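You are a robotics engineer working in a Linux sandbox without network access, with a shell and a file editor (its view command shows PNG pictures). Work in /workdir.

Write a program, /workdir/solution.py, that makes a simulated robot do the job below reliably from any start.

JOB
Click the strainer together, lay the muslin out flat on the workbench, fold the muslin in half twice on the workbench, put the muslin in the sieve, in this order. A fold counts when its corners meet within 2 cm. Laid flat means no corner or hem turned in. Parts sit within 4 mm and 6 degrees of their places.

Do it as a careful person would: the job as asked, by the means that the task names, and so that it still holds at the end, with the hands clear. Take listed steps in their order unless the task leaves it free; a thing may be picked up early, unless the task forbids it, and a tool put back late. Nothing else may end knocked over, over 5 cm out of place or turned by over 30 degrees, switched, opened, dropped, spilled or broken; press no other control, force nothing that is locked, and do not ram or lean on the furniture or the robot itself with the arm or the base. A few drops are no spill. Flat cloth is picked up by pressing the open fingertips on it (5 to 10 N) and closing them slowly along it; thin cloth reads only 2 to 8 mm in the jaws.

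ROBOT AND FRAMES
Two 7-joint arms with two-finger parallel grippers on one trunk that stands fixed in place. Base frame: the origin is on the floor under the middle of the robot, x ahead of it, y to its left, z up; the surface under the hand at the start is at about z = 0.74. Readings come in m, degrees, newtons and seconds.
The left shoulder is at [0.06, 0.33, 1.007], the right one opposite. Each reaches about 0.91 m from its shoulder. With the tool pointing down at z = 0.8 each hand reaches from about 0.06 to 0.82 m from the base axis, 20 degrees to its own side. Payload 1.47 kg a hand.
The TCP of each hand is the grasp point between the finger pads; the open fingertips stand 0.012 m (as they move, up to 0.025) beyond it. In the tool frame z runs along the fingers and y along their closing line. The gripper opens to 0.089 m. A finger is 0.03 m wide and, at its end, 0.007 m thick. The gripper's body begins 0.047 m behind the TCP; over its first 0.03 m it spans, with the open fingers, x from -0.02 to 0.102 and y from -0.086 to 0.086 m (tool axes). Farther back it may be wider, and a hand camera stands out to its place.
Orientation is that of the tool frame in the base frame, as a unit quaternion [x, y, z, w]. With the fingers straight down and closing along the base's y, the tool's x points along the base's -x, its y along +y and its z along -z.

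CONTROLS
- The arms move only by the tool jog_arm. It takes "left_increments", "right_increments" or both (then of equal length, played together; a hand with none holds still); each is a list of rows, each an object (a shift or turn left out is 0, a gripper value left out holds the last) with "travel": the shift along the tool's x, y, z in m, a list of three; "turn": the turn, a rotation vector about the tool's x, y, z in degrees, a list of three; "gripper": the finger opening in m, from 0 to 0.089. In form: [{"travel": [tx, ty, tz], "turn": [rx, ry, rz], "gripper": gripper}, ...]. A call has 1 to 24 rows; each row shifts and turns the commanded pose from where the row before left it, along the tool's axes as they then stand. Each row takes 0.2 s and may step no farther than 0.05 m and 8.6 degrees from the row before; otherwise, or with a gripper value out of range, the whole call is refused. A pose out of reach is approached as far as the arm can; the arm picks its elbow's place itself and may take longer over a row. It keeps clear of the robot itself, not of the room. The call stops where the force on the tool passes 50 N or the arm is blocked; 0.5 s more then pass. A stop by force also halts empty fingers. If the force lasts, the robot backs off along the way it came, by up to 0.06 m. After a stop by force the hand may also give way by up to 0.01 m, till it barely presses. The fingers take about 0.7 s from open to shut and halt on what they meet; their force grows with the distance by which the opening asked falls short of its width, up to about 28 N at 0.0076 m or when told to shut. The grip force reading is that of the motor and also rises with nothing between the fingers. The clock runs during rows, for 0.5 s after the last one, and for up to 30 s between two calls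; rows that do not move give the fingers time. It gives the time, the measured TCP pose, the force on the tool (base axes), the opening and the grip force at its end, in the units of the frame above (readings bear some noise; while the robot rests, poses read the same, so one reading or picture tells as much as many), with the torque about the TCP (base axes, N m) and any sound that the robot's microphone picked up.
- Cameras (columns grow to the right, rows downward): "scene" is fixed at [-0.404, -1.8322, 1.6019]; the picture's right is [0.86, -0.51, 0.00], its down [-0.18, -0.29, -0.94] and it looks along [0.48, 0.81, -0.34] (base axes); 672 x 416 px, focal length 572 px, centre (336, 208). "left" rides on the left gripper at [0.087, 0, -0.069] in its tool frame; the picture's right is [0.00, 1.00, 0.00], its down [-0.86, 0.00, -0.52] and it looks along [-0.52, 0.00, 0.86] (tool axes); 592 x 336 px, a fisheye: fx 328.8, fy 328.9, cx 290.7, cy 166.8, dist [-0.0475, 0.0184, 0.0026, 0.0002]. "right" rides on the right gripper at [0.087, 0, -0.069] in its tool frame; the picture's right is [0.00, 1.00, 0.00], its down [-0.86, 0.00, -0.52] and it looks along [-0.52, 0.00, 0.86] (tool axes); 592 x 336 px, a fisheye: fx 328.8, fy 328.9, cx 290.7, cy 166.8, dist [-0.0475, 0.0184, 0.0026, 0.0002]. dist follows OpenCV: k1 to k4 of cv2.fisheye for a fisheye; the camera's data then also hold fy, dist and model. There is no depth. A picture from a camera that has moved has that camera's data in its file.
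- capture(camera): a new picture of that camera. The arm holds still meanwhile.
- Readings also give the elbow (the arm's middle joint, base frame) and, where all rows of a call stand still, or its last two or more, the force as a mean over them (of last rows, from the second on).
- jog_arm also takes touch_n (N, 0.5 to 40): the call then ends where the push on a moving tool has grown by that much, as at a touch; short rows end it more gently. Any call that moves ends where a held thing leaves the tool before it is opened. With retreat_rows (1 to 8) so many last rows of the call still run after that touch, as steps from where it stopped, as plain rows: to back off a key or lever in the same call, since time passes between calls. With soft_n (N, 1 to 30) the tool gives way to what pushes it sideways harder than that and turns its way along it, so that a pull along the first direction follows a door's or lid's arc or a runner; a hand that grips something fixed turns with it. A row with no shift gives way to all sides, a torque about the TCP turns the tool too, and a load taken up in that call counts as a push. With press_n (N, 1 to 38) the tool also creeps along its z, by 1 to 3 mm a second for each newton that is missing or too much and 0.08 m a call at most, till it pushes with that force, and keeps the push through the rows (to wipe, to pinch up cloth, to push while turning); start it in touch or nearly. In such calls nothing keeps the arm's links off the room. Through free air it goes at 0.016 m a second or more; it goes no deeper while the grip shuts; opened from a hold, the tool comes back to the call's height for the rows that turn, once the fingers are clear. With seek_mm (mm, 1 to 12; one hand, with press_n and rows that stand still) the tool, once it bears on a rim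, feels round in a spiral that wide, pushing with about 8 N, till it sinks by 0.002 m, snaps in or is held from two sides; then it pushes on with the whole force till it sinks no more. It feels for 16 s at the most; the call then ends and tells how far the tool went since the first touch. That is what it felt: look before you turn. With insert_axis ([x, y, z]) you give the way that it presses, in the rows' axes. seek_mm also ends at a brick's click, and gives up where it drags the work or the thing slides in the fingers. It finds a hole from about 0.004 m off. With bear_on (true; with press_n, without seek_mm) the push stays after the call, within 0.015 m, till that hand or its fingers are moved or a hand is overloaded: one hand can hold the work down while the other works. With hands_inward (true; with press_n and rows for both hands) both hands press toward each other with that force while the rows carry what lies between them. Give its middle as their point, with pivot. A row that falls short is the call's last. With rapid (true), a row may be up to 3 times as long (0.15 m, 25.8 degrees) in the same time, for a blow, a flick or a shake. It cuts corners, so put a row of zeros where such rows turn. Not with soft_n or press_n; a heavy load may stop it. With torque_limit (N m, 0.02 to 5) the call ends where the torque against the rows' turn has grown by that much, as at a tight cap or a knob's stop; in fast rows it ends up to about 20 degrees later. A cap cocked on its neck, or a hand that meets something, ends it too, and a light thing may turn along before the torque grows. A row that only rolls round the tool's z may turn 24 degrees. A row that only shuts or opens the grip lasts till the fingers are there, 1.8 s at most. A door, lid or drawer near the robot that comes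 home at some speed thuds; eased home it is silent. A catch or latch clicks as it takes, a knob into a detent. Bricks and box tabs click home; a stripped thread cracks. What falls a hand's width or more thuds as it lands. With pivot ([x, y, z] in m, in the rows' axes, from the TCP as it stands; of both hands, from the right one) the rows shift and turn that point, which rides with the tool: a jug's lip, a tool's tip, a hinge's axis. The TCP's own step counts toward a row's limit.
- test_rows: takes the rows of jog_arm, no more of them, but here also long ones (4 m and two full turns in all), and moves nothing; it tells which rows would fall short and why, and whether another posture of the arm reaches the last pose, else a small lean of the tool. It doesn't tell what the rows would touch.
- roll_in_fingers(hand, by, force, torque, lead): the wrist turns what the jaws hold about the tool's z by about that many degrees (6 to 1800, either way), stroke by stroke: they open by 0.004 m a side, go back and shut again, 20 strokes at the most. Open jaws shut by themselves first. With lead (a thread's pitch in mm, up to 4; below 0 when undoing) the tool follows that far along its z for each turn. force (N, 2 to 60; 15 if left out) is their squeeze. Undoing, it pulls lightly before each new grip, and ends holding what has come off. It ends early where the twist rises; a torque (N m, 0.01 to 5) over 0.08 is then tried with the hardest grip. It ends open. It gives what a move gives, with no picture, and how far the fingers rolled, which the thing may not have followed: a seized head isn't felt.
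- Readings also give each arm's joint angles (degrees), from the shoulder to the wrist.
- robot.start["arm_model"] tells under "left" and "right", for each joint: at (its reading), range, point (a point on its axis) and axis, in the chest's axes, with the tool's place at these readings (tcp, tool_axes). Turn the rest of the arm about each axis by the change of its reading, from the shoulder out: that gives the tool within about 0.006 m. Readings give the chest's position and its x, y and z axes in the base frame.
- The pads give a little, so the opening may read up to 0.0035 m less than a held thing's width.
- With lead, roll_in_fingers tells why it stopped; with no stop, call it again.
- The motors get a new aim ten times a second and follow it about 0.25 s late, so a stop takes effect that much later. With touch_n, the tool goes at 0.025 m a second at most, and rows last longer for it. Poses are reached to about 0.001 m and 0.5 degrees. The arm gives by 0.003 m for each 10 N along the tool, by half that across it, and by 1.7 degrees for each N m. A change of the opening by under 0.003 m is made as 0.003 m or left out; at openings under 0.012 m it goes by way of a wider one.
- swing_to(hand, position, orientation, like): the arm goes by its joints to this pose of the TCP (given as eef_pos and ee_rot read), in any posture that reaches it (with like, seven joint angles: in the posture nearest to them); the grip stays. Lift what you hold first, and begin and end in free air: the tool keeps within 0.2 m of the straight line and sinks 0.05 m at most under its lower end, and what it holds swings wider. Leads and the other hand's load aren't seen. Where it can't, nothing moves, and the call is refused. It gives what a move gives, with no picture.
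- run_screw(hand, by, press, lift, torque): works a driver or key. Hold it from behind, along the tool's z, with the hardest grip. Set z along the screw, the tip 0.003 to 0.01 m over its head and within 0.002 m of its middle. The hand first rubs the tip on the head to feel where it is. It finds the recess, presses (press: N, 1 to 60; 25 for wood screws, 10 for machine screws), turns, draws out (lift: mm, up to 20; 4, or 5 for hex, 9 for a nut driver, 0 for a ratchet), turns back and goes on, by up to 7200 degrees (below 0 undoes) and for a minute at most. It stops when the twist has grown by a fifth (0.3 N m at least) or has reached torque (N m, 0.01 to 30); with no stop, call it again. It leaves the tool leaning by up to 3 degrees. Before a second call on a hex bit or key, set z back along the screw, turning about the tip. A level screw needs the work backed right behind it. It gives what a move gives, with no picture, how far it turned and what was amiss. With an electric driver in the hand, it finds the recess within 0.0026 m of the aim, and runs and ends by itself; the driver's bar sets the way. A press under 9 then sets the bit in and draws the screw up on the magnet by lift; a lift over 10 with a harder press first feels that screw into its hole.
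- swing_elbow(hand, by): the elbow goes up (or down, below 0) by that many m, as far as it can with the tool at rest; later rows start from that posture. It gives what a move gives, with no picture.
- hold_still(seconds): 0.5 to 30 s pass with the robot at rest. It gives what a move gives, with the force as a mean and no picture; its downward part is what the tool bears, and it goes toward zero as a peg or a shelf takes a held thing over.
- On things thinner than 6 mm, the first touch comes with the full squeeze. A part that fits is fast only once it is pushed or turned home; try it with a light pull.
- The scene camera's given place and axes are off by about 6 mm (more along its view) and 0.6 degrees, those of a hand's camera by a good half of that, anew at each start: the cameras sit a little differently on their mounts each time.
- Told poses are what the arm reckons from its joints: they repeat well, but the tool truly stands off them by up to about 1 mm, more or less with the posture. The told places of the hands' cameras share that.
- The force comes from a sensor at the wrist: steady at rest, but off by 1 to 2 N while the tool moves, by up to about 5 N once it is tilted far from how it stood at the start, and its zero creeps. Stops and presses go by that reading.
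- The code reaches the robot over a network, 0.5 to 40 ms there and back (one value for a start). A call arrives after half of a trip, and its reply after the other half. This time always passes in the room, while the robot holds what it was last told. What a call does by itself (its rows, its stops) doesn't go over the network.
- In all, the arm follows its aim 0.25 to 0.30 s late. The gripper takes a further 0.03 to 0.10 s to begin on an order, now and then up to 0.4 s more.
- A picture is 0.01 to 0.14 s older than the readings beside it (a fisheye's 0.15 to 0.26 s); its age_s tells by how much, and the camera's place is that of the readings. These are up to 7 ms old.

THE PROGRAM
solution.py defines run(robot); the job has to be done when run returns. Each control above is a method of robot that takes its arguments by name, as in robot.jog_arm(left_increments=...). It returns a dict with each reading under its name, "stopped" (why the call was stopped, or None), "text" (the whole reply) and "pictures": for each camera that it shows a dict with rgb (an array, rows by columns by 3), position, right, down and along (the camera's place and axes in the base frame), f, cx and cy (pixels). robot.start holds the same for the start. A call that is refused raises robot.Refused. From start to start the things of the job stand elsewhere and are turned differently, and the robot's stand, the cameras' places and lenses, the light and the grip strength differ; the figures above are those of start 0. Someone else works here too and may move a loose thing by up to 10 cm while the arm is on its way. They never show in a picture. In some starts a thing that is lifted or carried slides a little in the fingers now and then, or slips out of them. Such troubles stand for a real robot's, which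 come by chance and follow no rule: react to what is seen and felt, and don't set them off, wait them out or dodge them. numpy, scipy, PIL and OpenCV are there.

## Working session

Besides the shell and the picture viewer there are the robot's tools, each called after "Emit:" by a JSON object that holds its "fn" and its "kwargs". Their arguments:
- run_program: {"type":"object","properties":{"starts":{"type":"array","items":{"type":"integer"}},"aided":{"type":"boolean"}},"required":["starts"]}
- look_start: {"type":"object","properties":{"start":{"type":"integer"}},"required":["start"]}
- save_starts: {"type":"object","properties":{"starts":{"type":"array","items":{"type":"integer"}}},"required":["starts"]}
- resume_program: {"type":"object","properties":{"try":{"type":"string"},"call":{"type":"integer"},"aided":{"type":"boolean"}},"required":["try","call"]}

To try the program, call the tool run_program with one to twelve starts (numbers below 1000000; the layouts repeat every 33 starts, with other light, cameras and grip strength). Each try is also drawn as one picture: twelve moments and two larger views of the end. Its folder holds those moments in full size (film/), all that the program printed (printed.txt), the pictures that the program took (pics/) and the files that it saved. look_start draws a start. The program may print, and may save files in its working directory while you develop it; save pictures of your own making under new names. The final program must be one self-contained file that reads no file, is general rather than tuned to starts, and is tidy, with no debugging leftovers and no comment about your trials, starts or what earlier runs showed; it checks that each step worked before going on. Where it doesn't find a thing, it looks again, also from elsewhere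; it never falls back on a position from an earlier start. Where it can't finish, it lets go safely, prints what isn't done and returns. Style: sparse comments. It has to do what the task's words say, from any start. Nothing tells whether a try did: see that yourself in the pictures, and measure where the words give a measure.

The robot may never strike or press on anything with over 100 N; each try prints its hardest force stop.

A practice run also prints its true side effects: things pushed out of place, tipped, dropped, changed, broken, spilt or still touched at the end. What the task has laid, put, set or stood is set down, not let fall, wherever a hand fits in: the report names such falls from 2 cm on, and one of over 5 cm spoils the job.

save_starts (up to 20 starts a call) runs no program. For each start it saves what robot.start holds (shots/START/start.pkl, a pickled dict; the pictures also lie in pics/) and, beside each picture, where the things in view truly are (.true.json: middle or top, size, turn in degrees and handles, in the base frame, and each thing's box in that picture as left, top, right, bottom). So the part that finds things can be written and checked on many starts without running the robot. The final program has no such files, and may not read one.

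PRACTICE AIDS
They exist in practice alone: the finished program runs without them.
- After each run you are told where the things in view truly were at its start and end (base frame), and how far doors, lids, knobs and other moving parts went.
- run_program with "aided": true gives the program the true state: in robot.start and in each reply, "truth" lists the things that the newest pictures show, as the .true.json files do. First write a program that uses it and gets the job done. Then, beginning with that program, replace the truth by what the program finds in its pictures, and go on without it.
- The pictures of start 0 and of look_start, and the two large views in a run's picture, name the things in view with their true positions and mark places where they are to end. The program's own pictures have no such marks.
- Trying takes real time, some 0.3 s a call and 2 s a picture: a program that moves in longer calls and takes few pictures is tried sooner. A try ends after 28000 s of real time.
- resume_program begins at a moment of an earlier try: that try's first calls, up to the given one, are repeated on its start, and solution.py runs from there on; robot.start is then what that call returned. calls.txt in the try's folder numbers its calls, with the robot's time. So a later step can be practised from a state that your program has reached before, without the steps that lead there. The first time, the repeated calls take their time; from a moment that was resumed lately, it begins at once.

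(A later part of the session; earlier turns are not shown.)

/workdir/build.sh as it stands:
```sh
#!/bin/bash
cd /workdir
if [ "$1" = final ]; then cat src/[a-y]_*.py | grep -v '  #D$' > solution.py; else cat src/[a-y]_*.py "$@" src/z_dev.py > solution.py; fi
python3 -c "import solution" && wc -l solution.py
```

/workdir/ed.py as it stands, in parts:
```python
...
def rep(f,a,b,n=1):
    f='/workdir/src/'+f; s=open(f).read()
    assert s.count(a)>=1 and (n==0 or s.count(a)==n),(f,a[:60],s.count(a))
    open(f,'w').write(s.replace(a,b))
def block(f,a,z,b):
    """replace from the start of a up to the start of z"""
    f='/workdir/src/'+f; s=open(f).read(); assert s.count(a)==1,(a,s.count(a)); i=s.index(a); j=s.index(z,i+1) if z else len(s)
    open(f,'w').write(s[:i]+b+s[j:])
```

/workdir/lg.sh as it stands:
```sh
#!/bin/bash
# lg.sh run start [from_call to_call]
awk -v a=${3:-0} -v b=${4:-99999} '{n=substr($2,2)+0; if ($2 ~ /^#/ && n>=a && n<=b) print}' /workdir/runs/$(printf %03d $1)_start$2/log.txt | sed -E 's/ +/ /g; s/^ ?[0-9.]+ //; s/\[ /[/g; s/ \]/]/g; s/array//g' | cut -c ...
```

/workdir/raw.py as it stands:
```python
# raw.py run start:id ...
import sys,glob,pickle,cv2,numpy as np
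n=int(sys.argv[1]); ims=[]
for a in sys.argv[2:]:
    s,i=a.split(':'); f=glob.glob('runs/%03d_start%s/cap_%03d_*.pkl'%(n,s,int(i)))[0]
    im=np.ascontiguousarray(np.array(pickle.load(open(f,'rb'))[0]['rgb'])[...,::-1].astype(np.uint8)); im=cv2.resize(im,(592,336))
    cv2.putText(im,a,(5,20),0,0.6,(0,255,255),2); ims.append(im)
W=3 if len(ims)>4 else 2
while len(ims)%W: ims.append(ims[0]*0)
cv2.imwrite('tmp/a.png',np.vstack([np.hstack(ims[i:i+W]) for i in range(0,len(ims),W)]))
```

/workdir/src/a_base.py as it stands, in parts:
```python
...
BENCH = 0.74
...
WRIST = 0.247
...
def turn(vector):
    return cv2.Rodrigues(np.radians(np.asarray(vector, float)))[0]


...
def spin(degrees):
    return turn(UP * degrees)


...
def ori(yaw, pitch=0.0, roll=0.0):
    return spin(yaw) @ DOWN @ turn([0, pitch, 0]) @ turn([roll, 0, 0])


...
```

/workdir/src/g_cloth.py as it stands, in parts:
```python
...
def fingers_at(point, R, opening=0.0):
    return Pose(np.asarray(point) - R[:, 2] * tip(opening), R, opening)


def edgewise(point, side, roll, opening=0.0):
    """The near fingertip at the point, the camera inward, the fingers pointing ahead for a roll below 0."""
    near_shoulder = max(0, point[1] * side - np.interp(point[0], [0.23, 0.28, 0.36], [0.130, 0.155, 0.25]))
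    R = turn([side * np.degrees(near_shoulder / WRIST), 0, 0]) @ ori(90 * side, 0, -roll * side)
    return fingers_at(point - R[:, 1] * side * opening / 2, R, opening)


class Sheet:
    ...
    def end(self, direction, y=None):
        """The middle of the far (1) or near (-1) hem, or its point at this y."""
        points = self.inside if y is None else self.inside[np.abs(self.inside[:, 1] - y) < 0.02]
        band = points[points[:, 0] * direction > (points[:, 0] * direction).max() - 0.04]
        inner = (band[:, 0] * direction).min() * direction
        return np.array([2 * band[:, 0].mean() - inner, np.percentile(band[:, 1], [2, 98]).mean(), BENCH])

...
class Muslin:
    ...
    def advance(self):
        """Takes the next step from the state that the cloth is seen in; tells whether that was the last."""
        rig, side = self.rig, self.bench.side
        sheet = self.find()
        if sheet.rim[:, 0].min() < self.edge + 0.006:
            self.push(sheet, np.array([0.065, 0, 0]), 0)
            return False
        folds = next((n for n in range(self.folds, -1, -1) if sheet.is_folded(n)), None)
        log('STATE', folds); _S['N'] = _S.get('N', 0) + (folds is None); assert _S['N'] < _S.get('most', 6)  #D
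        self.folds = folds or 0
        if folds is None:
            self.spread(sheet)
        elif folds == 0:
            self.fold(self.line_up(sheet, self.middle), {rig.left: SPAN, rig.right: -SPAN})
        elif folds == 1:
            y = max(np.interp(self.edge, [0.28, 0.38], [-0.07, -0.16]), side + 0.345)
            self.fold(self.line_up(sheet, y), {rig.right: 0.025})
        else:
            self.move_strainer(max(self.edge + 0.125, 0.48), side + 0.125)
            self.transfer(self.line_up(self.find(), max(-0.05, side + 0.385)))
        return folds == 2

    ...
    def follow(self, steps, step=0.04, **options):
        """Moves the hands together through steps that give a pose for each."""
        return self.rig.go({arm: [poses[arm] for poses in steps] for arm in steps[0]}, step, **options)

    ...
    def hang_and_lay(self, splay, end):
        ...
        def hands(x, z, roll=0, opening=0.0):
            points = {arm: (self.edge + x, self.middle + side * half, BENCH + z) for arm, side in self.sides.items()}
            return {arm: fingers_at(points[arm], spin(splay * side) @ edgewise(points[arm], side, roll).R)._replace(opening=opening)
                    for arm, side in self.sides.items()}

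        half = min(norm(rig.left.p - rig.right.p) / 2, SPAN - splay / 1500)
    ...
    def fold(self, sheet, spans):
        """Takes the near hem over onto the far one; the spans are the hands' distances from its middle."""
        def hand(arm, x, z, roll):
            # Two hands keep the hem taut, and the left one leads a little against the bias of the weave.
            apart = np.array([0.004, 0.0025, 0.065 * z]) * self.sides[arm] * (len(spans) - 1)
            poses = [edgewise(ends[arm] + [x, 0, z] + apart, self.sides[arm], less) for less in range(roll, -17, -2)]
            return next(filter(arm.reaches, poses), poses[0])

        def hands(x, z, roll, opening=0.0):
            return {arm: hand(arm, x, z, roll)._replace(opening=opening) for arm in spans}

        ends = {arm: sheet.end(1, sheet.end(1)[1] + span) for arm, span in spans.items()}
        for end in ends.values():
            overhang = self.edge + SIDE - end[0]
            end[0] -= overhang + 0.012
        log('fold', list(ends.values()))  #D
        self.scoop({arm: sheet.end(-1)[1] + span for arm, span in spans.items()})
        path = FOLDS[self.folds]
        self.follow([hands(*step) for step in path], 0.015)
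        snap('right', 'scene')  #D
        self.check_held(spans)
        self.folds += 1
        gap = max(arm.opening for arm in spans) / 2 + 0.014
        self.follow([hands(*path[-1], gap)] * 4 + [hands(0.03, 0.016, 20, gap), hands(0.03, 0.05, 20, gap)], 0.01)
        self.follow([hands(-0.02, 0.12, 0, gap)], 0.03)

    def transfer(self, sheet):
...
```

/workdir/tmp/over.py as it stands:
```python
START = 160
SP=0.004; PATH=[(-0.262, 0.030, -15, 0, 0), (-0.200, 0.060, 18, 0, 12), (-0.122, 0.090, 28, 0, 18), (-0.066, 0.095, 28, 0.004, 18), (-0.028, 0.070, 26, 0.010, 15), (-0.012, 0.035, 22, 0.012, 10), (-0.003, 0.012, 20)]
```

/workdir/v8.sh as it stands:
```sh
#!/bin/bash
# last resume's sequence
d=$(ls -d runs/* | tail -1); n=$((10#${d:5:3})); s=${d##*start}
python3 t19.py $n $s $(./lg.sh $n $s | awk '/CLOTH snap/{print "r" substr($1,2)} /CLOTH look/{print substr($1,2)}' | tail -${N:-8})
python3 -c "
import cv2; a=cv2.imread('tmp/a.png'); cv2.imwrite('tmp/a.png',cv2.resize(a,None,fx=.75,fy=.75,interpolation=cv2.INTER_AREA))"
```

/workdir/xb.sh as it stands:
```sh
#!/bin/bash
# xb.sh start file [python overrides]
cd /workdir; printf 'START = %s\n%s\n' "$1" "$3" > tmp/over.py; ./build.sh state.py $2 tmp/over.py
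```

```bash
cd /workdir; ./v8.sh
```

```text
(no output)
```

View /workdir/tmp/a.png

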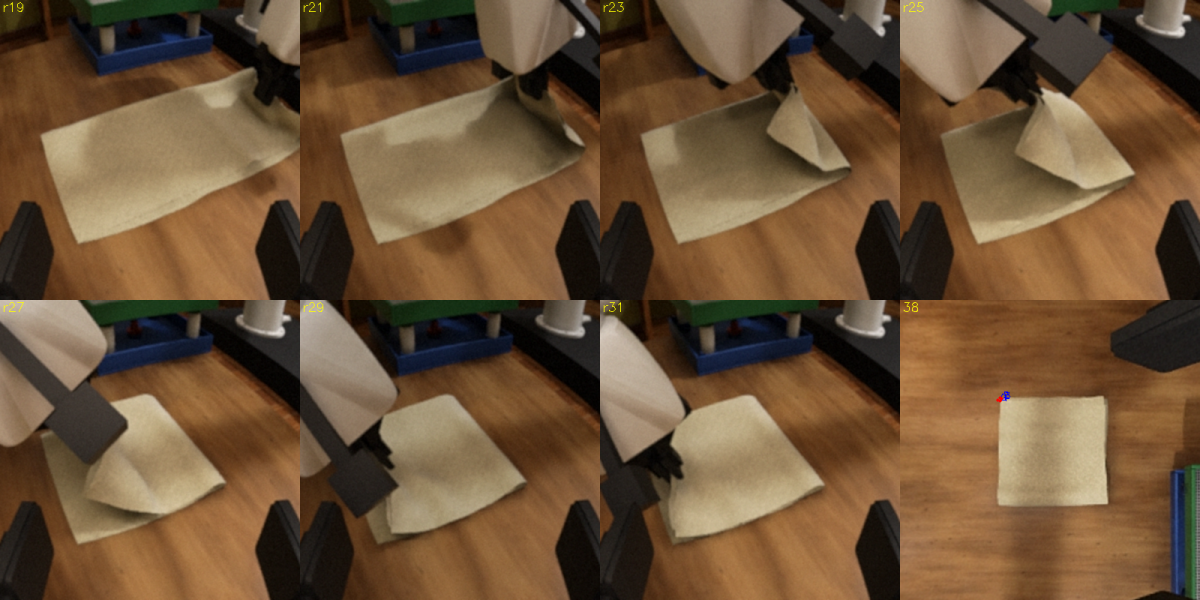

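```bash
cd /workdir; ./xb.sh 160 x8.py 'WATCH=False; SP=-0.008; PATH=[(-0.262, 0.030, -15, 0, 0), (-0.200, 0.060, 18, 0, 12), (-0.122, 0.090, 28, 0, 18), (-0.068, 0.092, 28, 0.004, 18), (-0.031, 0.068, 26, 0.010, 15), (-0.013, 0.035, 22, 0.012, 10), (-0.003, 0.012, 20)]'
```

```text
1937 solution.py
```

Emit:
{"fn": "resume_program", "kwargs": {"try": "068_start160", "call": 456, "aided": true}}

```text
start 160: the program ran to its end; ended at 781 s after 25 calls; force stops 0; side effects: none; picture: runs/073_start160/film.png
truly, at the start (base frame, m): catch basin middle [0.424, -0.279, 0.758], turned -93.0 degrees; mesh tray middle [0.597, 0.301, 0.773], turned 102.0 degrees; drain plug middle [0.306, 0.343, 0.757], turned 75.0 degrees; stand leg middle [0.296, 0.378, 0.751], turned 99.0 degrees; stand leg middle [0.431, 0.45, 0.79], turned -152.0 degrees; stand leg middle [0.392, 0.296, 0.79], turned 57.0 degrees; stand leg middle [0.45, 0.263, 0.79], turned -24.0 degrees; muslin middle [0.66, -0.287, 0.76], its own corners [[0.753, -0.225, 0.741], [0.717, -0.337, 0.741], [0.666, -0.437, 0.758], [0.538, -0.224, 0.762]], 34% lying open; workbench top [0.68, 0.3, 0.74], turned -90.0 degrees; sieve top [0.597, 0.301, 0.767], turned 102.0 degrees; strainer board middle [0.534, 0.348, 0.751], turned -82.0 degrees
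truly, at the end (base frame, m): catch basin middle [0.383, -0.359, 0.758], turned -90.0 degrees; mesh tray middle [0.383, -0.36, 0.84], turned 90.0 degrees; stand leg middle [0.464, -0.276, 0.787], turned 145.0 degrees; stand leg middle [0.3, -0.277, 0.787], turned 148.0 degrees; muslin middle [0.528, -0.066, 0.744], its own corners [[0.604, 0.013, 0.744], [0.603, 0.012, 0.741], [0.608, 0.012, 0.742], [0.605, 0.006, 0.743]], 25% lying open; workbench top [0.68, 0.3, 0.74], turned -90.0 degrees; sieve top [0.383, -0.36, 0.835], turned -90.0 degrees; strainer board middle [0.534, 0.348, 0.751], turned -82.0 degrees
[[-4.0, 1.0, 2.0], [-5.0, 0.0, -1.0], [0.0, 0.0, 0.0], [-3.0, -6.0, 1.0]] 0.774
```

```bash
cd /workdir; cat src/f_build.py
```

```text
# ---------------------------------------------------------------- the strainer

Move = namedtuple('Move', 'pick place goal socket')


def carried(pose, body, goal):
    """Where the hand is once the body that it holds has come to the goal."""
    T = goal.R @ body.R.T
    return Pose(goal.p + T @ (pose.p - body.p), T @ pose.R, pose.opening)


def riding(body, start, end):
    """Where the held body is once the hand has gone from start to end."""
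    T = end.R @ start.R.T
    return Body(body.kind, end.p + T @ (body.p - start.p), T @ body.R)


def holds(part, heights, width, depth, normal, yaws, pitches, slack=0.016):
    """Hand poses about points on the part's axis, with the fingertips so deep beyond them."""
    for height, yaw, pitch in lattice(heights, yaws, pitches):
        R = ori(yaw, pitch)
        sine, cosine = R[:, 0] @ normal, -R[:, 2] @ normal
        if cosine > (0.5 if normal is UP else 0.85):
            x = -0.012 * sine
            z = tip(width) - (depth - (0.015 - abs(x)) * abs(sine)) / cosine
            yield Pose(part.place([0, 0, height]) - R @ [x, 0, z], R, min(width + slack, OPEN))


def grasps(part):
    """Holds that are exact enough to put the part into its socket."""
    if part.tilt < 10:
        turns = range(0, 360, 15), (0, 12, 24, -12)
    else:
        turns = heading(part.axis) + np.array([0, 180]), (-24, -18, -10, 0, 15, 30, 45, 52, 58, 64)
    if part.kind is LEG:
        shape = ([0.052], 0.022, 0.018, part.axis) if part.tilt < 45 else ([0.048], 0.022, 0.0085, UP)
    else:
        shape = ([0.027], 0.015, 0.008, part.axis) if part.tilt < 70 else ([0.0125], 0.030, 0.009, UP)
    return list(holds(part, *shape, *turns))


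def rough_grasps(part):
    """Holds that only serve to get a fallen part out of a tight place."""
    across, pitches = heading(part.axis) + np.array([0, 180]), (-18, -10, 0, 15, 30)
    if part.kind is PLUG:
        return list(holds(part, [0.016], 0.034, 0.007, UP, across[0] + np.arange(0, 360, 30), pitches, 0.010))
    return [*holds(part, (0.020, 0.034, 0.048, 0.060, 0.072), 0.022, 0.005, UP, across, pitches, 0.009),
            *holds(part, [0.041], 0.082, 0.005, UP, across + 90, pitches)]


class Assembly:
    """The right hand brings the basin to the middle and watches it; the left one clicks the parts into it."""

    def __init__(self, rig, bench):
        self.rig, self.bench, self.arm = rig, bench, rig.left
        self.reference = None

    def run(self):
        bench = self.bench
        attempt(self.rig, self.fetch_basin, 4, lambda: bench.find_basin(self.rig.right, bench.basin.p))
        attempt(self.rig, lambda: self.locate_basin(calibrate=True), 3)
        for _ in range(16):
            if len(bench.filled) < len(SOCKETS):
                attempt(self.rig, self.next_part, 6, self.look_again)
        if len(bench.filled) < len(SOCKETS):
            raise Failed('not all parts are in')
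        attempt(self.rig, self.locate_basin, 3)
        attempt(self.rig, self.mount_tray, 6, self.look_again)

    def look_again(self):
        bench = self.bench
        for shift in np.roll((0, -0.14, 0.15), bench.searches):
            views = bench.survey(shift) + [self.rig.right.look()]
            views += [self.arm.look(look_pose(xyz(bench.basin.p, BENCH), 0.40, yaw, -10)) for yaw in (70, 180)]
            trays = [find_square(TRAY, views, foot, 'xyzuvw') for foot in (BOARD, BENCH + 0.045, BENCH + 0.08)]
            bench.tray = max(filter(None, trays), key=lambda tray: tray.match, default=bench.tray)
            if norm(bench.tray.p - bench.basin.p) > 0.2:
                bench.basin = find_square(BASIN, views[-3:], BENCH, 'xyw') or bench.basin
            bench.take_stock(views)
            if len(bench.parts) + len(bench.filled) == len(SOCKETS) and any(trays):
                break
            bench.searches += 1
        if norm(bench.tray.p - bench.basin.p) > 0.2:
            self.locate_basin()

    def locate_basin(self, calibrate=False):
        """Measures the basin from above and notes how the watching camera sees it there."""
        bench = self.bench
        before = self.rig.right.look(look_pose(bench.basin.p, 0.47, 270, -40))
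        near = (find_square(BASIN, [before], BENCH, 'xyw') or bench.basin).p
        basin = not calibrate and find_square(BASIN, self.arm.look_round(near, 0.20, (-85, 85)), BENCH, 'xyw')
        if basin:
            bench.basin = basin
        else:
            bench.find_basin(self.arm, near)
        self.reference = bench.basin, before
        check(bench.basin)  #D
        if norm(self.watched_basin().p - bench.basin.p) > 0.002:
            raise Failed('the basin does not stand still')

    def watched_basin(self):
        return follow(*self.reference, self.rig.right.look(), [self.bench.tray]) or self.bench.basin

    def room_for_basin(self):
        """How far toward the left hand the basin can slide."""
        bench = self.bench
        bench.map_obstacles(but=bench.basin)
        ahead = lattice(np.linspace(-0.115, 0.115, 24), [0.120, 0.130], [0.004])
        goal = np.array([bench.front + 0.135, min(bench.basin.p[1], 0.03), BENCH])
        while bench.overlap(ahead + goal)[-1] < 0 and goal[1] < 0.03:
            goal[1] += 0.005
        return Body(BASIN, goal, np.eye(3))

    def clear_of_parts(self):
        """The place near the basin's own where it is farthest from the parts that lie about."""
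        bench = self.bench
        bench.map_obstacles(but=bench.basin)
        foot = lattice(*[np.linspace(-0.11, 0.11, 23)] * 2, [0.004])
        spots = [p for p in bench.basin.p + lattice([0, 0.05], [-0.06, 0, 0.06], [0]) if bench.overlap(foot + p)[0] < 0]
        best = max(spots, key=lambda p: min(np.abs(p - part.centre).max() for part in bench.parts), default=bench.basin.p)
        return Body(BASIN, best, np.eye(3))

    def fetch_basin(self, goal=None):
        goal = goal or self.room_for_basin()
        park(self.arm)
        drag(self.rig.right, self.bench.basin, goal)
        self.bench.basin = goal

    def cost(self, pose):
        lean, yaw = lean_and_yaw(pose.R)
        wrist = pose.p - pose.R[:, 2] * WRIST
        if norm(lean) > 74 or wrist[0] < 0.14 or wrist[1] < self.bench.basin.p[1] - 0.15:
            return np.inf
        strain = max(0, abs(wrap(yaw - self.arm.outward(pose.p))) - 110)
        return self.bench.tightness(pose) + 0.3 * norm(lean) + 0.012 * lean @ lean + 0.3 * strain

    def usable(self, poses):
        """The poses that the hand can take, with their costs, the easiest first."""
        rated = [(cost + max(0, 10 - self.arm.posture(pose)[5]), pose) for pose in poses
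                 if (cost := self.cost(pose)) < np.inf and self.arm.reaches(pose, raised(pose, 0.08))]
        return sorted(rated, key=lambda pair: pair[0])

    def plan(self, part, picks, goals):
        """The easiest way within reach to bring the part to one of the goals, given as (cost, body, socket)."""
        options = []
        for cost, pick in picks[:60]:
            for extra, goal, socket in goals:
                place = carried(pick, part, goal)
                twist = np.diff([wrap(lean_and_yaw(pose.R)[1] - self.arm.outward(pose.p)) for pose in (pick, place)])[0]
                options.append((cost + extra + self.cost(place) + 0.08 * abs(twist), Move(pick, place, goal, socket)))
        options.sort(key=lambda pair: pair[0])
        return next((m for cost, m in options if cost < np.inf and self.arm.reaches(m.place, raised(m.place, 0.08))), None)

    def plan_direct(self, part):
        places = self.bench.basin.place(SOCKETS)
        sockets = [0] if part.kind is PLUG else [i for i in (1, 3, 2, 4) if i not in self.bench.filled]
        upright = turn(swing(part.axis, UP)) @ part.R
        picks = self.usable(grasps(part)) if part.tilt < 100 else []
        for choice in [[i] for i in sockets] if part.tilt < 10 else [sockets]:
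            goals = [(0, Body(part.kind, places[i], spin(a) @ upright), i) for i in choice for a in range(0, 360, 15)]
            if move := self.plan(part, picks, goals):
                return move
        return None

    def plan_by_way(self, part):
        """Puts the part down again, where and how it can then go straight in if that is possible."""
        tilt = max(t for t in part.kind.rests if t <= 90)
        spots = self.bench.free_spots(part.centre, 0.6 * part.kind.length)
        picks = self.usable(grasps(part))
        for spot in spots[:30:2] if picks else ():
            goals = [laid(part, spot, tilt, direction) for direction in range(0, 360, 30)]
            goals = [(self.usable([onward.pick])[0][0], goal, None) for goal in goals if (onward := self.plan_direct(goal))]
            if move := self.plan(part, picks, goals):
                return move
        tilt = min(part.kind.rests, key=lambda rest: abs(rest - part.tilt))
        spots = sorted((p for p in spots if norm(p - part.centre) > 0.05), key=lambda p: abs(norm(p - self.arm.shoulder) - 0.6))
        goals = [laid(part, spot, tilt, direction) for spot in spots[:3] for direction in range(0, 360, 45)]
        goals = [(-10 * len(self.usable(grasps(goal))), goal, None) for goal in goals]
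        return self.plan(part, picks or self.usable(rough_grasps(part)), goals)

    def plan_part(self, part, planners):
        self.bench.map_obstacles(but=part)
        return next(filter(None, (planner(part) for planner in planners)), None)

    def choose_part(self):
        bench = self.bench
        queue = sorted(bench.parts, key=lambda part: (part.tilt > 10, part.kind is LEG, norm(part.p - bench.basin.p)))
        planners = self.plan_direct, self.plan_by_way
        return next((part for planner in planners for part in queue if self.plan_part(part, [planner])), None)

    def next_part(self):
        bench, arm = self.bench, self.arm
        if self.room_for_basin().p[1] > bench.basin.p[1] + 0.04:
            self.fetch_basin()
            self.locate_basin()
        guess = self.choose_part()
        if guess is None and any(0.11 < np.abs(part.centre - bench.basin.p).max() < 0.2 for part in bench.parts):
            self.fetch_basin(self.clear_of_parts())
            self.locate_basin()
            guess = self.choose_part()
        if guess is None:
            raise Failed('no further part is seen within reach')
        arm.loosen()
        part = refit_part(guess, arm.look_round(guess.centre, 0.15, (-80, 80)), [bench.tray], bench.supports(guess))
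        if part is None:
            raise Failed(f'the {guess.kind.name} is not where it was seen')
        check(part)  #D
        bench.parts[bench.parts.index(guess)] = part
        gaps = norm((bench.basin.place(SOCKETS) - part.p)[:, :2])
        if gaps.min() < 0.004 and part.tilt < 10 and (part.kind is LEG) == (gaps.argmin() > 0):
            bench.parts.remove(part)
            self.push_on(xyz(part.p, BENCH + SOCKETS[0, 2] + part.kind.length))
            return bench.filled.add(gaps.argmin())
        move = self.plan_part(part, [self.plan_direct, self.plan_by_way])
        if move is None:
            raise Failed(f'the {part.kind.name} cannot be gripped')
        log('plan', part.kind.name, move.socket, [(pose.p, round(norm(lean_and_yaw(pose.R)[0])), round(lean_and_yaw(pose.R)[1]), self.bench.tightness(pose)) for pose in move[:2]])  #D
        move = self.pick(part, move, [bench.tray])
        bench.parts.remove(part)
        if move.socket is None:
            self.set_down(part, move)
            bench.parts.append(move.goal)
        else:
            self.insert(part, move)

    def pick(self, body, move, blockers):
        """Grips the body; gives the move as it is with the hold that was got."""
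        arm, pose = self.arm, move.pick
        if norm(lean_and_yaw(pose.R)[0]) > 35 and arm.reaches(raised(pose, 0.16)):
            arm.unwind()
            with suppress(Failed):
                arm.swing_to(raised(pose, 0.16))
        arm.travel(raised(pose, 0.07)._replace(opening=OPEN))
        seen = fit(body, [arm.look()], 'xy', (12, 5, 2.5), blockers)
        log('before pick', (seen.p - body.p) * 1000, seen.match)  #D
        if seen.match < 0.22 or norm(seen.p - body.p) > 0.006:
            raise Failed(f'the {body.kind.name} has moved')
        arm.grip(pose.opening)
        if arm.move(raised(pose, 0.05), pose, step=0.005, touch_n=6) and arm.p[2] > pose.p[2] + 0.005:
            arm.move(raised(pose, 0.07))
            raise Failed(f'the fingers met something over the {body.kind.name}')
        arm.grip(0)
        log('picked', arm.opening)  #D
        if not arm.holding:
            raise Failed(f'the {body.kind.name} is not in the fingers')
        pose = raised(pose, arm.p[2] - pose.p[2])
        return move._replace(pick=pose, place=carried(pose, body, move.goal))

    def carry(self, body, move, above):
        """Carries the body gently: low, round tall things, and away from where it would be lost if it fell."""
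        bench, arm = self.bench, self.arm
        load = body.kind.points if body.kind is not TRAY else lattice(*[np.linspace(-0.112, 0.112, 12)] * 2, [0])
        load = np.r_[(body.place(load) - move.pick.p) @ move.pick.R, hand_points(0.02)]
        straight = arm.between(move.pick, move.place._replace(opening=None), 0.012)
        sideways = np.cross(UP, move.place.p - move.pick.p)
        sideways /= max(norm(sideways), 0.25)
        phase = np.linspace(0, np.pi, len(straight))
        ways = []
        for bow, skew in lattice(np.linspace(-0.15, 0.15, 11), np.linspace(-0.06, 0.06, 5)):
            aside = bow * np.sin(phase) + skew * np.sin(2 * phase)
            path = [pose._replace(p=pose.p + sideways * by) for pose, by in zip(straight, aside)]
            lift = np.array([max(bench.overlap(load @ pose.R.T + pose.p)[2] + 0.020, 0.015) for pose in path])
            places = np.array([pose.p for pose in path])
            risk = np.interp(places[:, 0] - bench.front, [0, 0.04, 0.16], [57, 6, 1])
            if body.kind is not TRAY:
                risk += np.interp(np.abs((places - bench.tray.p) @ bench.tray.R)[:, :2].max(1), [0.11, 0.16], [12, 0])
            lift[0], lift[-1] = max(lift[0], arm.p[2] - move.pick.p[2]), max(lift[-1], above)
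            lift = ndimage.maximum_filter1d(lift, 5, mode='nearest')
            ways.append((((lift + 0.01) * risk)[1:] @ norm(np.diff(places, axis=0)), list(map(raised, path, lift))))
        ways.sort(key=lambda way: way[0])
        path = next((path for _, path in ways if arm.reaches(*path[2:-2:2])), ways[0][1])
        log('carry', [(pose.p * 1000).round().astype(int).tolist() for pose in path[::4]])  #D
        try:
            arm.move(*path, raised(straight[-1], above), step=0.018)
        except Short:
            arm.unwind()
            arm.travel(raised(straight[-1], above))
        if not arm.holding:
            raise Failed(f'the {body.kind.name} slipped out')

    def release(self, pose):
        self.arm.grip(pose.opening)
        self.arm.move(raised(self.arm.pose, 0.075), step=0.025)

    def set_down(self, body, move):
        self.carry(body, move, 0.020)
        self.arm.move(raised(move.place, -0.004)._replace(opening=None), step=0.002, touch_n=3)
        self.release(move.place)

    def set_aside(self, move):
        """Takes the part away from its socket and stands it on the bench."""
        self.arm.move(raised(move.place, 0.052)._replace(opening=None), step=0.01)
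        for spot in self.bench.free_spots(np.array([0.58, 0.3, BENCH]), 0.035):
            goals = [(0, Body(move.goal.kind, xyz(spot, BENCH), spin(a) @ move.goal.R), None) for a in range(0, 360, 30)]
            if aside := self.plan(move.goal, [(0, move.place)], goals):
                return self.set_down(move.goal, aside)

    def bring(self, body, move, above):
        """Carries the body over its place on the basin, and follows the basin if that has shifted."""
        bench = self.bench
        for _ in range(3):
            self.carry(body, move, above)
            if body.kind is TRAY:
                bench.tray = riding(body, move.pick, self.arm.pose)
            basin = self.watched_basin()
            check(basin, 'watched at hover'), check(riding(body, move.pick, self.arm.pose), 'in hand')  #D
            place = carried(move.place, bench.basin, basin)
            body, move = move.goal, Move(move.place, place, riding(move.goal, move.place, place), move.socket)
            bench.basin = basin
            bench.map_obstacles(but=bench.tray if body.kind is TRAY else None)
            if norm(move.place.p - move.pick.p) < 0.008:
                break
            above += 0.012
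        return move

    def insert(self, part, move):
        arm, rig = self.arm, self.rig
        move = self.bring(part, move, 0.052)
        seat = move.place._replace(opening=None)
        rig.snapped = False
        arm.move(raised(seat, 0.042 if part.kind is LEG else 0.026), step=0.01)
        arm.move(seat, step=0.004, touch_n=4)
        log('first stop', (arm.p - seat.p) * 1000)  #D
        for force, options in (9, {}), (18, {}), (18, {'seek_mm': 6}):
            if not rig.snapped:
                arm.press(force, 8, **options)
        log('pressed', (arm.p - seat.p) * 1000, rig.snapped)  #D
        if arm.p[2] > seat.p[2] + 0.004 and not rig.snapped:
            self.set_aside(move)
            raise Failed(f'the {part.kind.name} did not go in')
        self.release(move.place)
        if not rig.snapped:
            self.push_on(self.watched_basin().place(SOCKETS[move.socket]) + UP * part.kind.length)
        if not rig.snapped:
            raise Failed(f'the {part.kind.name} did not click')
        self.bench.filled.add(move.socket)

    def push_on(self, point):
        """Pushes a part home with the shut fingers and checks that its top is then at this point."""
        arm = self.arm
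        pose = arm.leaned(point, ori(self.bench.basin.yaw + 90), tip(0), 0.06)
        arm.travel(raised(pose, 0.04)._replace(opening=0))
        if touched := arm.move(raised(pose, -0.006), step=0.004, touch_n=4):
            arm.press(22, 8)
        proud = arm.p[2] - pose.p[2]
        log('push_on', touched, round(proud, 4), self.rig.snapped)  #D
        arm.move(raised(arm.pose, 0.055), step=0.015)
        if not touched or abs(proud) > 0.004:
            raise Failed('a part is not home')

    def mount_tray(self):
        """The tray slips over the pegs of the legs; it is on when it stands square over the basin at its height."""
        bench, arm = self.bench, self.arm
        for _ in range(3):
            arm.loosen()
            views = arm.look_round(bench.tray.p, 0.24, (-85, 85))
            tray = bench.tray = find_square(TRAY, views, bench.tray.p[2], 'xyzuvw') or bench.tray
            bench.basin = self.watched_basin()
            seat = Body(TRAY, bench.basin.p + UP * TRAY_SEAT, spin(tray.yaw - wrap(tray.yaw - bench.basin.yaw, 90)))
            check(tray), check(bench.basin)  #D
            if tray.match and norm(tray.place(SOCKETS) - seat.place(SOCKETS)).max() < 0.008:
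                return self.push_on(seat.p + UP * MESH)
            self.put_tray_on(tray)
        raise Failed('the tray is not on the legs')

    def put_tray_on(self, tray):
        bench, arm = self.bench, self.arm
        bench.map_obstacles(but=tray)
        picks = [Pose(tray.place(toward(a) * 0.11 + UP * 0.048), tray.R @ ori(a + flip, pitch), 0.03)
                 for a in range(0, 360, 90) for flip in (90, -90) for pitch in (0, 15)]
        goals = [(0, Body(TRAY, bench.basin.p + UP * TRAY_SEAT, spin(a) @ bench.basin.R), None) for a in range(0, 360, 90)]
        move = self.plan(tray, self.usable(picks), goals)
        if move is None:
            raise Failed('the tray cannot be gripped')
        move = self.bring(tray, self.pick(tray, move, []), 0.026)
        held = riding(move.goal, move.place, arm.pose)
        seen = fit(held, [arm.look(), self.rig.right.look()], reaches=(14, 7, 3, 2))
        check(seen, 'seen in hand')  #D
        if seen.match > 0.5 and norm(seen.place(SOCKETS) - held.place(SOCKETS)).max() > 0.004:
            held = seen
        seat = carried(arm.pose, held, move.goal)
        arm.move(raised(seat, 0.020), step=0.004)
        arm.move(seat, step=0.003, touch_n=5)
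        log('tray stop', (arm.p - seat.p) * 1000)  #D
        self.release(move.place)
        bench.tray = move.goal


def laid(part, spot, tilt, direction):
    """The part resting on the bench at this spot, turned no more than that takes."""
    goal = resting(part.kind, spot, tilt, direction, BENCH + 0.001)
    level = turn(np.cross(UP, toward(heading(part.axis))) * (tilt - part.tilt))
    return Body(part.kind, goal.p, spin(direction - heading(part.axis)) @ level @ part.R)


def park(arm):
    arm.travel(Pose(np.array([0.36, arm.shoulder[1] * 1.3, BENCH + 0.26]), ori(180), OPEN))


def drag(arm, body, goal):
    """Slides the basin, or the tray with all that is under it, over the bench by its right wall."""
    yaw = wrap(body.yaw, 90)
    body = Body(body.kind, body.p, spin(yaw))
    wall = body.kind.points[-1] * [0, -1, 1] + [0, 0.002, 0.008]
    for pitch in (0, 15, -15):
        hold = Pose(body.place(wall), ori(180 + yaw, pitch), 0.036)
        if arm.reaches(hold, carried(hold, body, goal)):
            break
    arm.travel(raised(hold, 0.09)._replace(opening=OPEN))
    seen = fit(body, [arm.look()], 'xy', (12, 5, 2.5))
    log('before drag', (seen.p - body.p) * 1000, seen.match)  #D
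    if seen.match < 0.25 or norm(seen.p - body.p) > 0.008:
        raise Failed(f'the {body.kind.name} has moved')
    arm.move(raised(hold, 0.026))
    if arm.move(hold, step=0.005, touch_n=6):
        raise Failed(f'the fingers met the {body.kind.name}')
    arm.grip(0)
    if not arm.holding or arm.opening > 0.009:
        raise Failed(f'the wall of the {body.kind.name} is not in the fingers')
    arm.move(carried(hold, body, goal)._replace(opening=None), step=0.015)
    arm.grip(hold.opening)
    arm.move(raised(arm.pose, 0.08))


def let_go(rig):
    """Sets down whatever the hands hold, and lifts them clear."""
    for arm in rig.left, rig.right:
        if arm.holding:
            with suppress(Short):
                arm.move(raised(arm.pose, BENCH + 0.027 - arm.p[2]), step=0.005, touch_n=3)
        if arm.p[2] < BENCH + 0.19:
            arm.grip(min(OPEN, arm.opening + 0.014))
            try:
                arm.move(raised(arm.pose, 0.08), step=0.02)
            except Short:
                arm.unwind()


def attempt(rig, step, times, recover=None):
    """Does the step; after a failure it lets go, recovers and tries again."""
    for turn_number in range(times):
        try:
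            if turn_number:
                let_go(rig)
                recover and recover()
            return step()
        except Failed as trouble:
            if turn_number == times - 1:
                raise
            print(f'trying again: {trouble}')
```

```bash
cd /workdir; cat ed.py; python3 - <<'E'
from ed import *
block('g_cloth.py', "# The fingertips' way through each fold", "SHAPES =", '''# The fingertips' way through each fold: x, y and z from its end, then the roll and the yaw of the hand.
# The yaw keeps the loose corners of the second fold from sagging under.
FOLDS = [[(-0.255, 0, 0.050, -10, 0), (-0.203, 0, 0.104, 12, 0), (-0.147, 0, 0.136, 28, 0), (-0.100, 0, 0.114, 30, 0),
          (-0.052, 0, 0.079, 30, 0), (-0.015, 0, 0.040, 26, 0), (0.000, 0, 0.012, 20, 0)],
         [(-0.262, 0, 0.030, -15, 0), (-0.200, 0, 0.060, 18, 12), (-0.122, 0, 0.090, 28, 18), (-0.068, 0.004, 0.092, 28, 18),
          (-0.031, 0.010, 0.068, 26, 15), (-0.013, 0.012, 0.035, 22, 10), (-0.002, 0.001, 0.012, 20, 0)]]
''')
E
sed -n 1,14p src/g_cloth.py; W=200 ./lg.sh 68 151 | grep -v ' \. [lr] ' | grep -vE 'CHECK (leg|plug)|carry|plan |picked|first stop|pressed|before pick|watched' | cut -c1-190 | head -50
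```

```text
import sys
def rep(f,a,b,n=1):
    f='/workdir/src/'+f; s=open(f).read()
    assert s.count(a)>=1 and (n==0 or s.count(a)==n),(f,a[:60],s.count(a))
    open(f,'w').write(s.replace(a,b))
def block(f,a,z,b):
    """replace from the start of a up to the start of z"""
    f='/workdir/src/'+f; s=open(f).read(); assert s.count(a)==1,(a,s.count(a)); i=s.index(a); j=s.index(z,i+1) if z else len(s)
    open(f,'w').write(s[:i]+b+s[j:])
# ---------------------------------------------------------------- the muslin

# The fingertips' way through each fold: x, y and z from its end, then the roll and the yaw of the hand.
# The yaw keeps the loose corners of the second fold from sagging under.
FOLDS = [[(-0.255, 0, 0.050, -10, 0), (-0.203, 0, 0.104, 12, 0), (-0.147, 0, 0.136, 28, 0), (-0.100, 0, 0.114, 30, 0),
          (-0.052, 0, 0.079, 30, 0), (-0.015, 0, 0.040, 26, 0), (0.000, 0, 0.012, 20, 0)],
         [(-0.262, 0, 0.030, -15, 0), (-0.200, 0, 0.060, 18, 12), (-0.122, 0, 0.090, 28, 18), (-0.068, 0.004, 0.092, 28, 18),
          (-0.031, 0.010, 0.068, 26, 15), (-0.013, 0.012, 0.035, 22, 10), (-0.002, 0.001, 0.012, 20, 0)]]
SHAPES = np.array([(1, 1), (1, 0.5), (0.5, 0.5)]) * SIDE
SPAN = 0.141
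OVERHANGS = (0.007, 0.0095, 0.026)
Corner = namedtuple('Corner', 'p inward doubt')
Hem = namedtuple('Hem', 'start end askew doubt')

#14 CHECK basin [0.479 -0.321 0.758] err [-0.8 -0.4 0.] tilt 0/0 yaw 0.5 m 0.92 [0.2785 1.2258 2.4047 0.0651 -0.8951 -0.0531]
#38 rim 0.31 0.14
#38 rim 0.27 0.15
#38 CHECK tray [0.644 0.272 0.774] err [-1.2 -0.4 0.9] tilt 0/0 yaw 0.1 m 0.95
#38 front 0.32931002492188316 side -0.49763871989977904 board [0.5611 0.3218 0.74] -2.5956025916612155
#38 patch [0.7024 -0.3584] 0.034131999999999996 0.0
#38 patch [0.9094 -0.0454] 0.087124 0.11588081355309673
#42 before drag [-0.8471 -0.2923 0.] 0.9518072289156626
#63 CHECK basin [0.466 0.008 0.758] err [-0.6 0. 0.] tilt 0/0 yaw -0.0 m 0.93 [-0.422 -2.4804 -4.1185 0.0459 0.0603 0.1146]
#63 CHECK basin [0.466 0.008 0.758] err [-0.6 0. 0.] tilt 0/0 yaw -0.0 m 0.93
#72 refit [0.3602 0.417 0.757] 0 1.81 free [0.3603 0.4169 0.7589] 0 1.78
#86 !! ['heard: snap']
#94 refit [0.4416 0.1672 0.781] 0 1.61 free [0.4416 0.1671 0.7806] 0 1.63
#109 !! ['heard: snap']
#117 refit [0.3995 0.255 0.79] 0 1.51 free [0.3995 0.255 0.7893] 0 1.54
#131 !! ['heard: snap']
#139 refit [0.4527 0.3309 0.79] 0 1.51 free [0.4527 0.3309 0.7898] 0 1.48
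#153 !! ['heard: snap']
#161 refit [0.4436 0.4163 0.79] 0 1.38 free [0.4436 0.4162 0.7893] 0 1.39
#175 !! ['heard: snap']
#186 CHECK basin [0.472 0.002 0.758] err [-0.5 0.1 0.] tilt 0/0 yaw 0.2 m 0.87
#196 CHECK tray [0.644 0.271 0.772] err [-0.9 -0.6 -0.5] tilt 0/0 yaw 0.2 m 1.00
#196 CHECK basin [0.472 0.002 0.758] err [-0.5 0.1 0.] tilt 0/0 yaw 0.2 m 0.98
#206 CHECK tray [0.472 0.002 0.866] err [-0.2 1.2 3.7] tilt 0/1 yaw 0.3 m 0.00 in hand
#210 CHECK tray [0.469 0.001 0.863] err [-2.9 -0.3 1.3] tilt 0/1 yaw 1.0 m 0.86 seen in hand
#212 tray stop [-0.3585 0.1432 8.064]
#222 CHECK tray [0.472 0.002 0.839] err [0.3 -0.2 -0.6] tilt 0/0 yaw 0.5 m 0.97
#222 CHECK basin [0.472 0.002 0.758] err [-0.5 -0.4 0.] tilt 0/0 yaw 0.2 m 0.64
#225 push_on True 0.0004 True
#233 CHECK tray [0.473 0. 0.84] err [-1.2 0.1 0.] tilt 0/0 yaw 0.4 m 1.00
#236 before drag [-3.0278 -0.8308 0.] 0.7
#249 CHECK tray [0.429 -0.385 0.84] err [-0.5 -0.5 0.] tilt 0/0 yaw -0.0 m 1.00
#255 CLOTH look [0.666 -0.292] [0.265 0.195] yaw 7.9 area 0.390 [1. 27. 17. 41.] [[803, -280, 741], [783, -368, 741], [541, -419, 754], [529, -239, 758]] top 0.801 open 0.4 sides [90 248 180
#255 STATE None
#255 corners [([548, -406], 53, 0.11), ([526, -246], -11, 0.04), ([792, -372], 132, 0.1)]
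#267 CLOTH look [0.475 -0.028] [0.463 0.317] yaw 25.9 area 0.800 [7. 134. 16. 106.] [[731, -15, 741], [737, -83, 741], [586, -80, 768], [461, 136, 748]] top 0.791 open 0.32 sides [68 153 250
#269 !! ['stopped in row 4 (right hand): the force on the tool passed its limit at 50 N (the readings are from after the stop); the commanded pose is now the me']
#269 PRINT trying again: stopped in row 4 (right hand): the force on the tool passed its limit at 50 N (the readings are from after the stop); the commanded pose is now the measured one
#276 CLOTH look [0.475 -0.028] [0.463 0.316] yaw 25.8 area 0.798 [7. 134. 16. 106.] [[731, -15, 741], [737, -83, 741], [588, -85, 763], [460, 135, 747]] top 0.79 open 0.33 sides [68 151 255 
#278 !! ['stopped in row 4 (right hand): the force on the tool passed its limit at 51 N (the readings are from after the stop); the commanded pose is now the me']
#278 PRINT trying again: stopped in row 4 (right hand): the force on the tool passed its limit at 51 N (the readings are from after the stop); the commanded pose is now the measured one
#285 CLOTH look [0.475 -0.029] [0.464 0.315] yaw 25.9 area 0.797 [9. 134. 16. 106.] [[731, -15, 741], [737, -83, 741], [588, -86, 762], [459, 134, 747]] top 0.79 open 0.33 sides [68 151 255 
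#287 !! ['stopped in row 4 (right hand): the force on the tool passed its limit at 50 N (the readings are from after the stop); the commanded pose is now the me']
#287 PRINT trying again: stopped in row 4 (right hand): the force on the tool passed its limit at 50 N (the readings are from after the stop); the commanded pose is now the measured one
#294 CLOTH look [0.476 -0.03] [0.463 0.316] yaw 26.1 area 0.797 [11. 133. 16. 105.] [[731, -15, 741], [737, -83, 741], [586, -88, 759], [459, 134, 746]] top 0.79 open 0.33 sides [68 152 256 
#296 !! ['stopped in row 4 (right hand): the force on the tool passed its limit at 50 N (the readings are from after the stop); the commanded pose is now the me']
#296 PRINT trying again: stopped in row 4 (right hand): the force on the tool passed its limit at 50 N (the readings are from after the stop); the commanded pose is now the measured one
#303 CLOTH look [0.476 -0.028] [0.462 0.316] yaw 25.7 area 0.796 [7. 133. 17. 106.] [[731, -15, 741], [737, -83, 741], [586, -88, 759], [459, 134, 746]] top 0.79 open 0.33 sides [68 152 256 
#305 !! ['stopped in row 3 (right hand): the force on the tool passed its limit at 50 N (the readings are from after the stop); the commanded pose is now the me']
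#305 PRINT not done: lay the muslin flat, fold it twice and put it in the sieve (stopped in row 3 (right hand): the force on the tool passed its limit at 50 N (the readings are from after th
```

```bash
cd /workdir; python3 - <<'E'
from ed import *
block('g_cloth.py', "        def hand(arm, x, z, roll):", "        ends = {arm: sheet.end(1", '''        def hand(arm, x, y, z, roll, yaw):
            # Two hands keep the hem taut, and the left one leads a little against the bias of the weave.
            point = ends[arm] + [x, y, z] + np.array([0.004, 0.0025, 0.065 * z]) * self.sides[arm] * (len(spans) - 1)
            poses = [edgewise(point, self.sides[arm], less, yaw=yaw) for less in range(roll, -17, -2)]
            return next(filter(arm.reaches, poses), poses[0])

        def hands(*step, opening=0.0):
            return {arm: hand(arm, *step)._replace(opening=opening) for arm in spans}

''')
rep('g_cloth.py', '''        self.follow([hands(*path[-1], gap)] * 4 + [hands(0.03, 0.016, 20, gap), hands(0.03, 0.05, 20, gap)], 0.01)
        self.follow([hands(-0.02, 0.12, 0, gap)], 0.03)
''', '''        self.follow([hands(*step, opening=gap) for step in [path[-1]] * 4 + [(0.03, 0, 0.016, 20, 0), (0.03, 0, 0.05, 20, 0)]], 0.01)
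        self.follow([hands(-0.02, 0, 0.12, 0, 0, opening=gap)], 0.03)
''')
rep('g_cloth.py', "def edgewise(point, side, roll, opening=0.0):", "def edgewise(point, side, roll, opening=0.0, yaw=0):")
rep('g_cloth.py', "    R = turn([side * np.degrees(near_shoulder / WRIST), 0, 0]) @ ori(90 * side, 0, -roll * side)", "    R = spin(yaw) @ turn([side * np.degrees(near_shoulder / WRIST), 0, 0]) @ ori(90 * side, 0, -roll * side)")
rep('g_cloth.py', '''            points = {arm: (self.edge + x, self.middle + side * half, BENCH + z) for arm, side in self.sides.items()}
            return {arm: fingers_at(points[arm], spin(splay * side) @ edgewise(points[arm], side, roll).R)._replace(opening=opening)
                    for arm, side in self.sides.items()}
''', '''            points = {arm: (self.edge + x, self.middle + side * half, BENCH + z) for arm, side in self.sides.items()}
            return {arm: edgewise(points[arm], side, roll, yaw=splay * side)._replace(opening=opening)
                    for arm, side in self.sides.items()}
''')
rep('g_cloth.py', "{rig.right: 0.025})", "{rig.right: 0.003})")
E
./build.sh; ls runs/068_start151/cap_0[0-6]* | xargs -n1 basename | tr '\n' ' '; python3 raw.py 68 151:8 151:11 151:14 151:42 151:63 151:249; cat src/e_bench.py
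```

```text
1894 solution.py
cap_005_right.pkl cap_008_right.pkl cap_011_right.pkl cap_014_right.pkl cap_017_right.pkl cap_020_left.pkl cap_023_left.pkl cap_026_left.pkl cap_029_left.pkl cap_032_left.pkl cap_035_left.pkl cap_038_left.pkl cap_042_right.pkl cap_051_right.pkl cap_054_left.pkl cap_057_left.pkl cap_060_left.pkl cap_063_left.pkl cap_065_right.pkl cap_069_left.pkl # ---------------------------------------------------------------- the workbench

MARGINS = (0.0, 0.004, 0.010, 0.020)
HAND_BODY = np.concatenate([lattice(np.linspace(-0.02, 0.102, 9), np.linspace(-0.086, 0.086, 12), [-0.044, -0.08]),
                            lattice([0.115], [-0.03, 0, 0.03], [-0.06, -0.10]),
                            cylinder(0.056, -0.08, -0.10, -0.13, -0.16), cylinder(0.065, -0.19, -0.22, -0.25, -0.29)])


@cache
def hand_points(opening):
    """Points on the hand, in the tool frame, as it closes from this opening on a part."""
    fingers = [lattice([-0.015, 0, 0.015], side * (opening / 2 + np.array([0, thickness])), [z])
               for side in (-1, 1) for z, thickness in ((tip(max(opening - 0.016, 0)), 0.007), (0.0, 0.013), (-0.025, 0.024))]
    return np.concatenate(fingers + [HAND_BODY])


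class Bench:
    """What lies where."""

    def __init__(self, rig):
        self.rig = rig
        self.floor = np.full(GRID.shape[:2], BENCH, np.float32)
        self.heap = np.zeros(GRID.shape[:2], bool)
        self.basin = self.tray = self.board = self.home = self.front = self.side = None
        self.parts, self.filled, self.maps, self.searches = [], set(), [], 0

    @property
    def seated(self):
        return [Body(LEG if i else PLUG, self.basin.place(SOCKETS[i]), np.eye(3)) for i in self.filled]

    def find_basin(self, arm, near):
        """Locates the basin from close above, and calibrates the hand's camera on it."""
        for shift in (0, 0.2, -0.15):
            far = arm.look(look_pose(xyz(near[:2] + [0, shift], BENCH), 0.46, 180, -6))
            basin = find_square(BASIN, [far], BENCH, 'xyw')
            if basin:
                views = arm.look_round(basin.p, 0.22, (-120, 0, 120))
                close = find_square(BASIN, views, BENCH, 'xyw')
                if close and norm(close.p - basin.p) < 0.015:
                    self.basin = fit(close, views + [far], 'xyw', (12, 6, 3, 2), calibrate=True)
                    check(self.basin, arm.camera.offset * [1000, 1000, 1000, 1, 1, 1])  #D
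                    return views + [far]
        raise Failed('the basin is not found')

    def survey(self, shift=0.0):
        """Pictures of the left half of the bench."""
        spots = [((0.42, 0.14), 265, 5), ((0.60, 0.26), 265, 0), ((0.42, 0.44), 270, 0), ((0.58, 0.58), 270, -5),
                 ((0.62, 0.38), 180, -22), ((0.38, 0.36), 180, 5), ((0.48, 0.44), 95, 15)]
        return [self.rig.left.look(look_pose((x, y + shift, BENCH), 0.46, yaw, lean)) for (x, y), yaw, lean in spots]

    def explore(self):
        right = self.find_basin(self.rig.right, np.array([0.46, -0.27]))
        right.append(self.rig.right.look(look_pose((0.66, -0.27, BENCH), 0.42, 180, -28)))
        self.home = self.basin
        for shift in (0, 0.1, -0.1):
            left = self.survey(shift)
            self.tray = find_square(TRAY, left, BOARD, 'xyzw')
            if self.tray:
                self.tray = fit(self.tray, left, calibrate=True)
                self.board = find_board(left, self.tray, self.basin)
                if self.board:
                    break
        else:
            raise Failed('the tray on its board is not found')
        self.map_floor(left, right)
        self.take_stock(left)

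    def map_floor(self, left, right):
        """The heights of all that stays put: bench, board, rings, and whatever else stands about."""
        blockers = [self.basin, self.tray]
        x, y, _ = self.basin.p
        self.front = find_rim(left + right, 0, (0.195, x - 0.06), (y, y + 0.9), blockers + [self.board])
        self.side = find_rim(right, 1, (y - 0.35, y - 0.06), (self.front, self.front + 0.6), blockers)
        check(self.tray), log('front', self.front, 'side', self.side, 'board', self.board.p, self.board.yaw)  #D

        blockers.append(self.board)
        pale = agreed(top_views(left + right, 'cloth', BENCH, blockers, 0.35)) > 0.5
        printed = np.fmax.reduce(top_views(left + right, 'blue', BENCH, blockers, 0.35)) > 0.8
        for patch in patches(pale & (GRID > [self.front + 0.1, self.side - 0.03]).all(-1), 0.03):
            log('patch', GRID[patch].mean(0), patch.sum() * CELL ** 2, printed[patch].mean())  #D
            if printed[patch].mean() > 0.03:
                self.floor += np.minimum(patch * 0.045 + depth_in(patch) * 2.5, 0.28)
            else:
                self.heap |= patch
        self.floor[(GRID[..., 0] < self.front) | (GRID[..., 1] < self.side)] = BENCH - 0.001
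        self.floor[GRID[..., 0] < 0.175] = BENCH + 0.045
        fill_hull(self.floor, cell_of(self.board.place(PLANK.points)), BOARD)
        for ring in self.board.place(RINGS):
            fill_hull(self.floor, cell_of(ring + cylinder(0.017, 0)), BENCH + 0.023)

    def take_stock(self, views):
        blockers = [self.tray] + self.seated
        self.parts = []
        for kind, count in ((PLUG, 1), (LEG, 4)):
            count -= sum(part.kind is kind for part in self.seated)
            self.parts += find_parts(kind, views, blockers, self.floor + self.heap * np.float32(0.06))[:count] if count else []
        [check(part) for part in self.parts]  #D

    def supports(self, part):
        """The heights that the part may be resting on."""
        inside = np.abs((part.centre - self.basin.p) @ self.basin.R)[:2].max() < 0.11
        return (BENCH + 0.005,) if inside else (BENCH, BOARD)

    def map_obstacles(self, but=None):
        heights = self.floor.copy()
        if but is not self.basin:
            heights += self.heap * 0.06
            for piece in [BASIN.points, slab(0.104, 0.004)] + [s + cylinder(0.013, 0.021) for s in SOCKETS[1:]]:
                fill_hull(heights, cell_of(self.basin.place(piece)), BENCH + piece[:, 2].max())
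        for body in [self.tray] + self.parts + (self.seated if but is not self.basin else []):
            for piece in body.kind.pieces if body is not but else ():
                layer = np.zeros_like(heights)
                fill_hull(layer, cell_of(body.place(piece)), body.place(piece)[:, 2].max())
                heights = np.maximum(heights, layer)
        self.maps = np.array([cv2.dilate(heights, disc(margin)) for margin in MARGINS])

    def overlap(self, points):
        """For each margin: how far the points would have to rise to be clear of everything."""
        column, row = np.clip(np.round(cell_of(points)).astype(int), 0, np.array(GRID.shape[1::-1]) - 1).T
        return (self.maps[:, row, column] - points[:, 2]).max(1)

    def free_spots(self, near, half):
        spots = lattice(np.arange(self.front + 0.09, 0.66, 0.035), np.arange(-0.1, 0.75, 0.035), [BENCH + 0.002])
        around = lattice(*[np.linspace(-half, half, 7)] * 2, [0])
        return sorted((p for p in spots if self.overlap(around + p)[-1] < 0), key=lambda p: norm(p - near))

    def tightness(self, pose):
        """A cost for how near the hand comes to other things; infinite if it meets them."""
        return (0, 8, 30, 150, np.inf)[(self.overlap(hand_points(pose.opening) @ pose.R.T + pose.p) > 0).sum()]
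```

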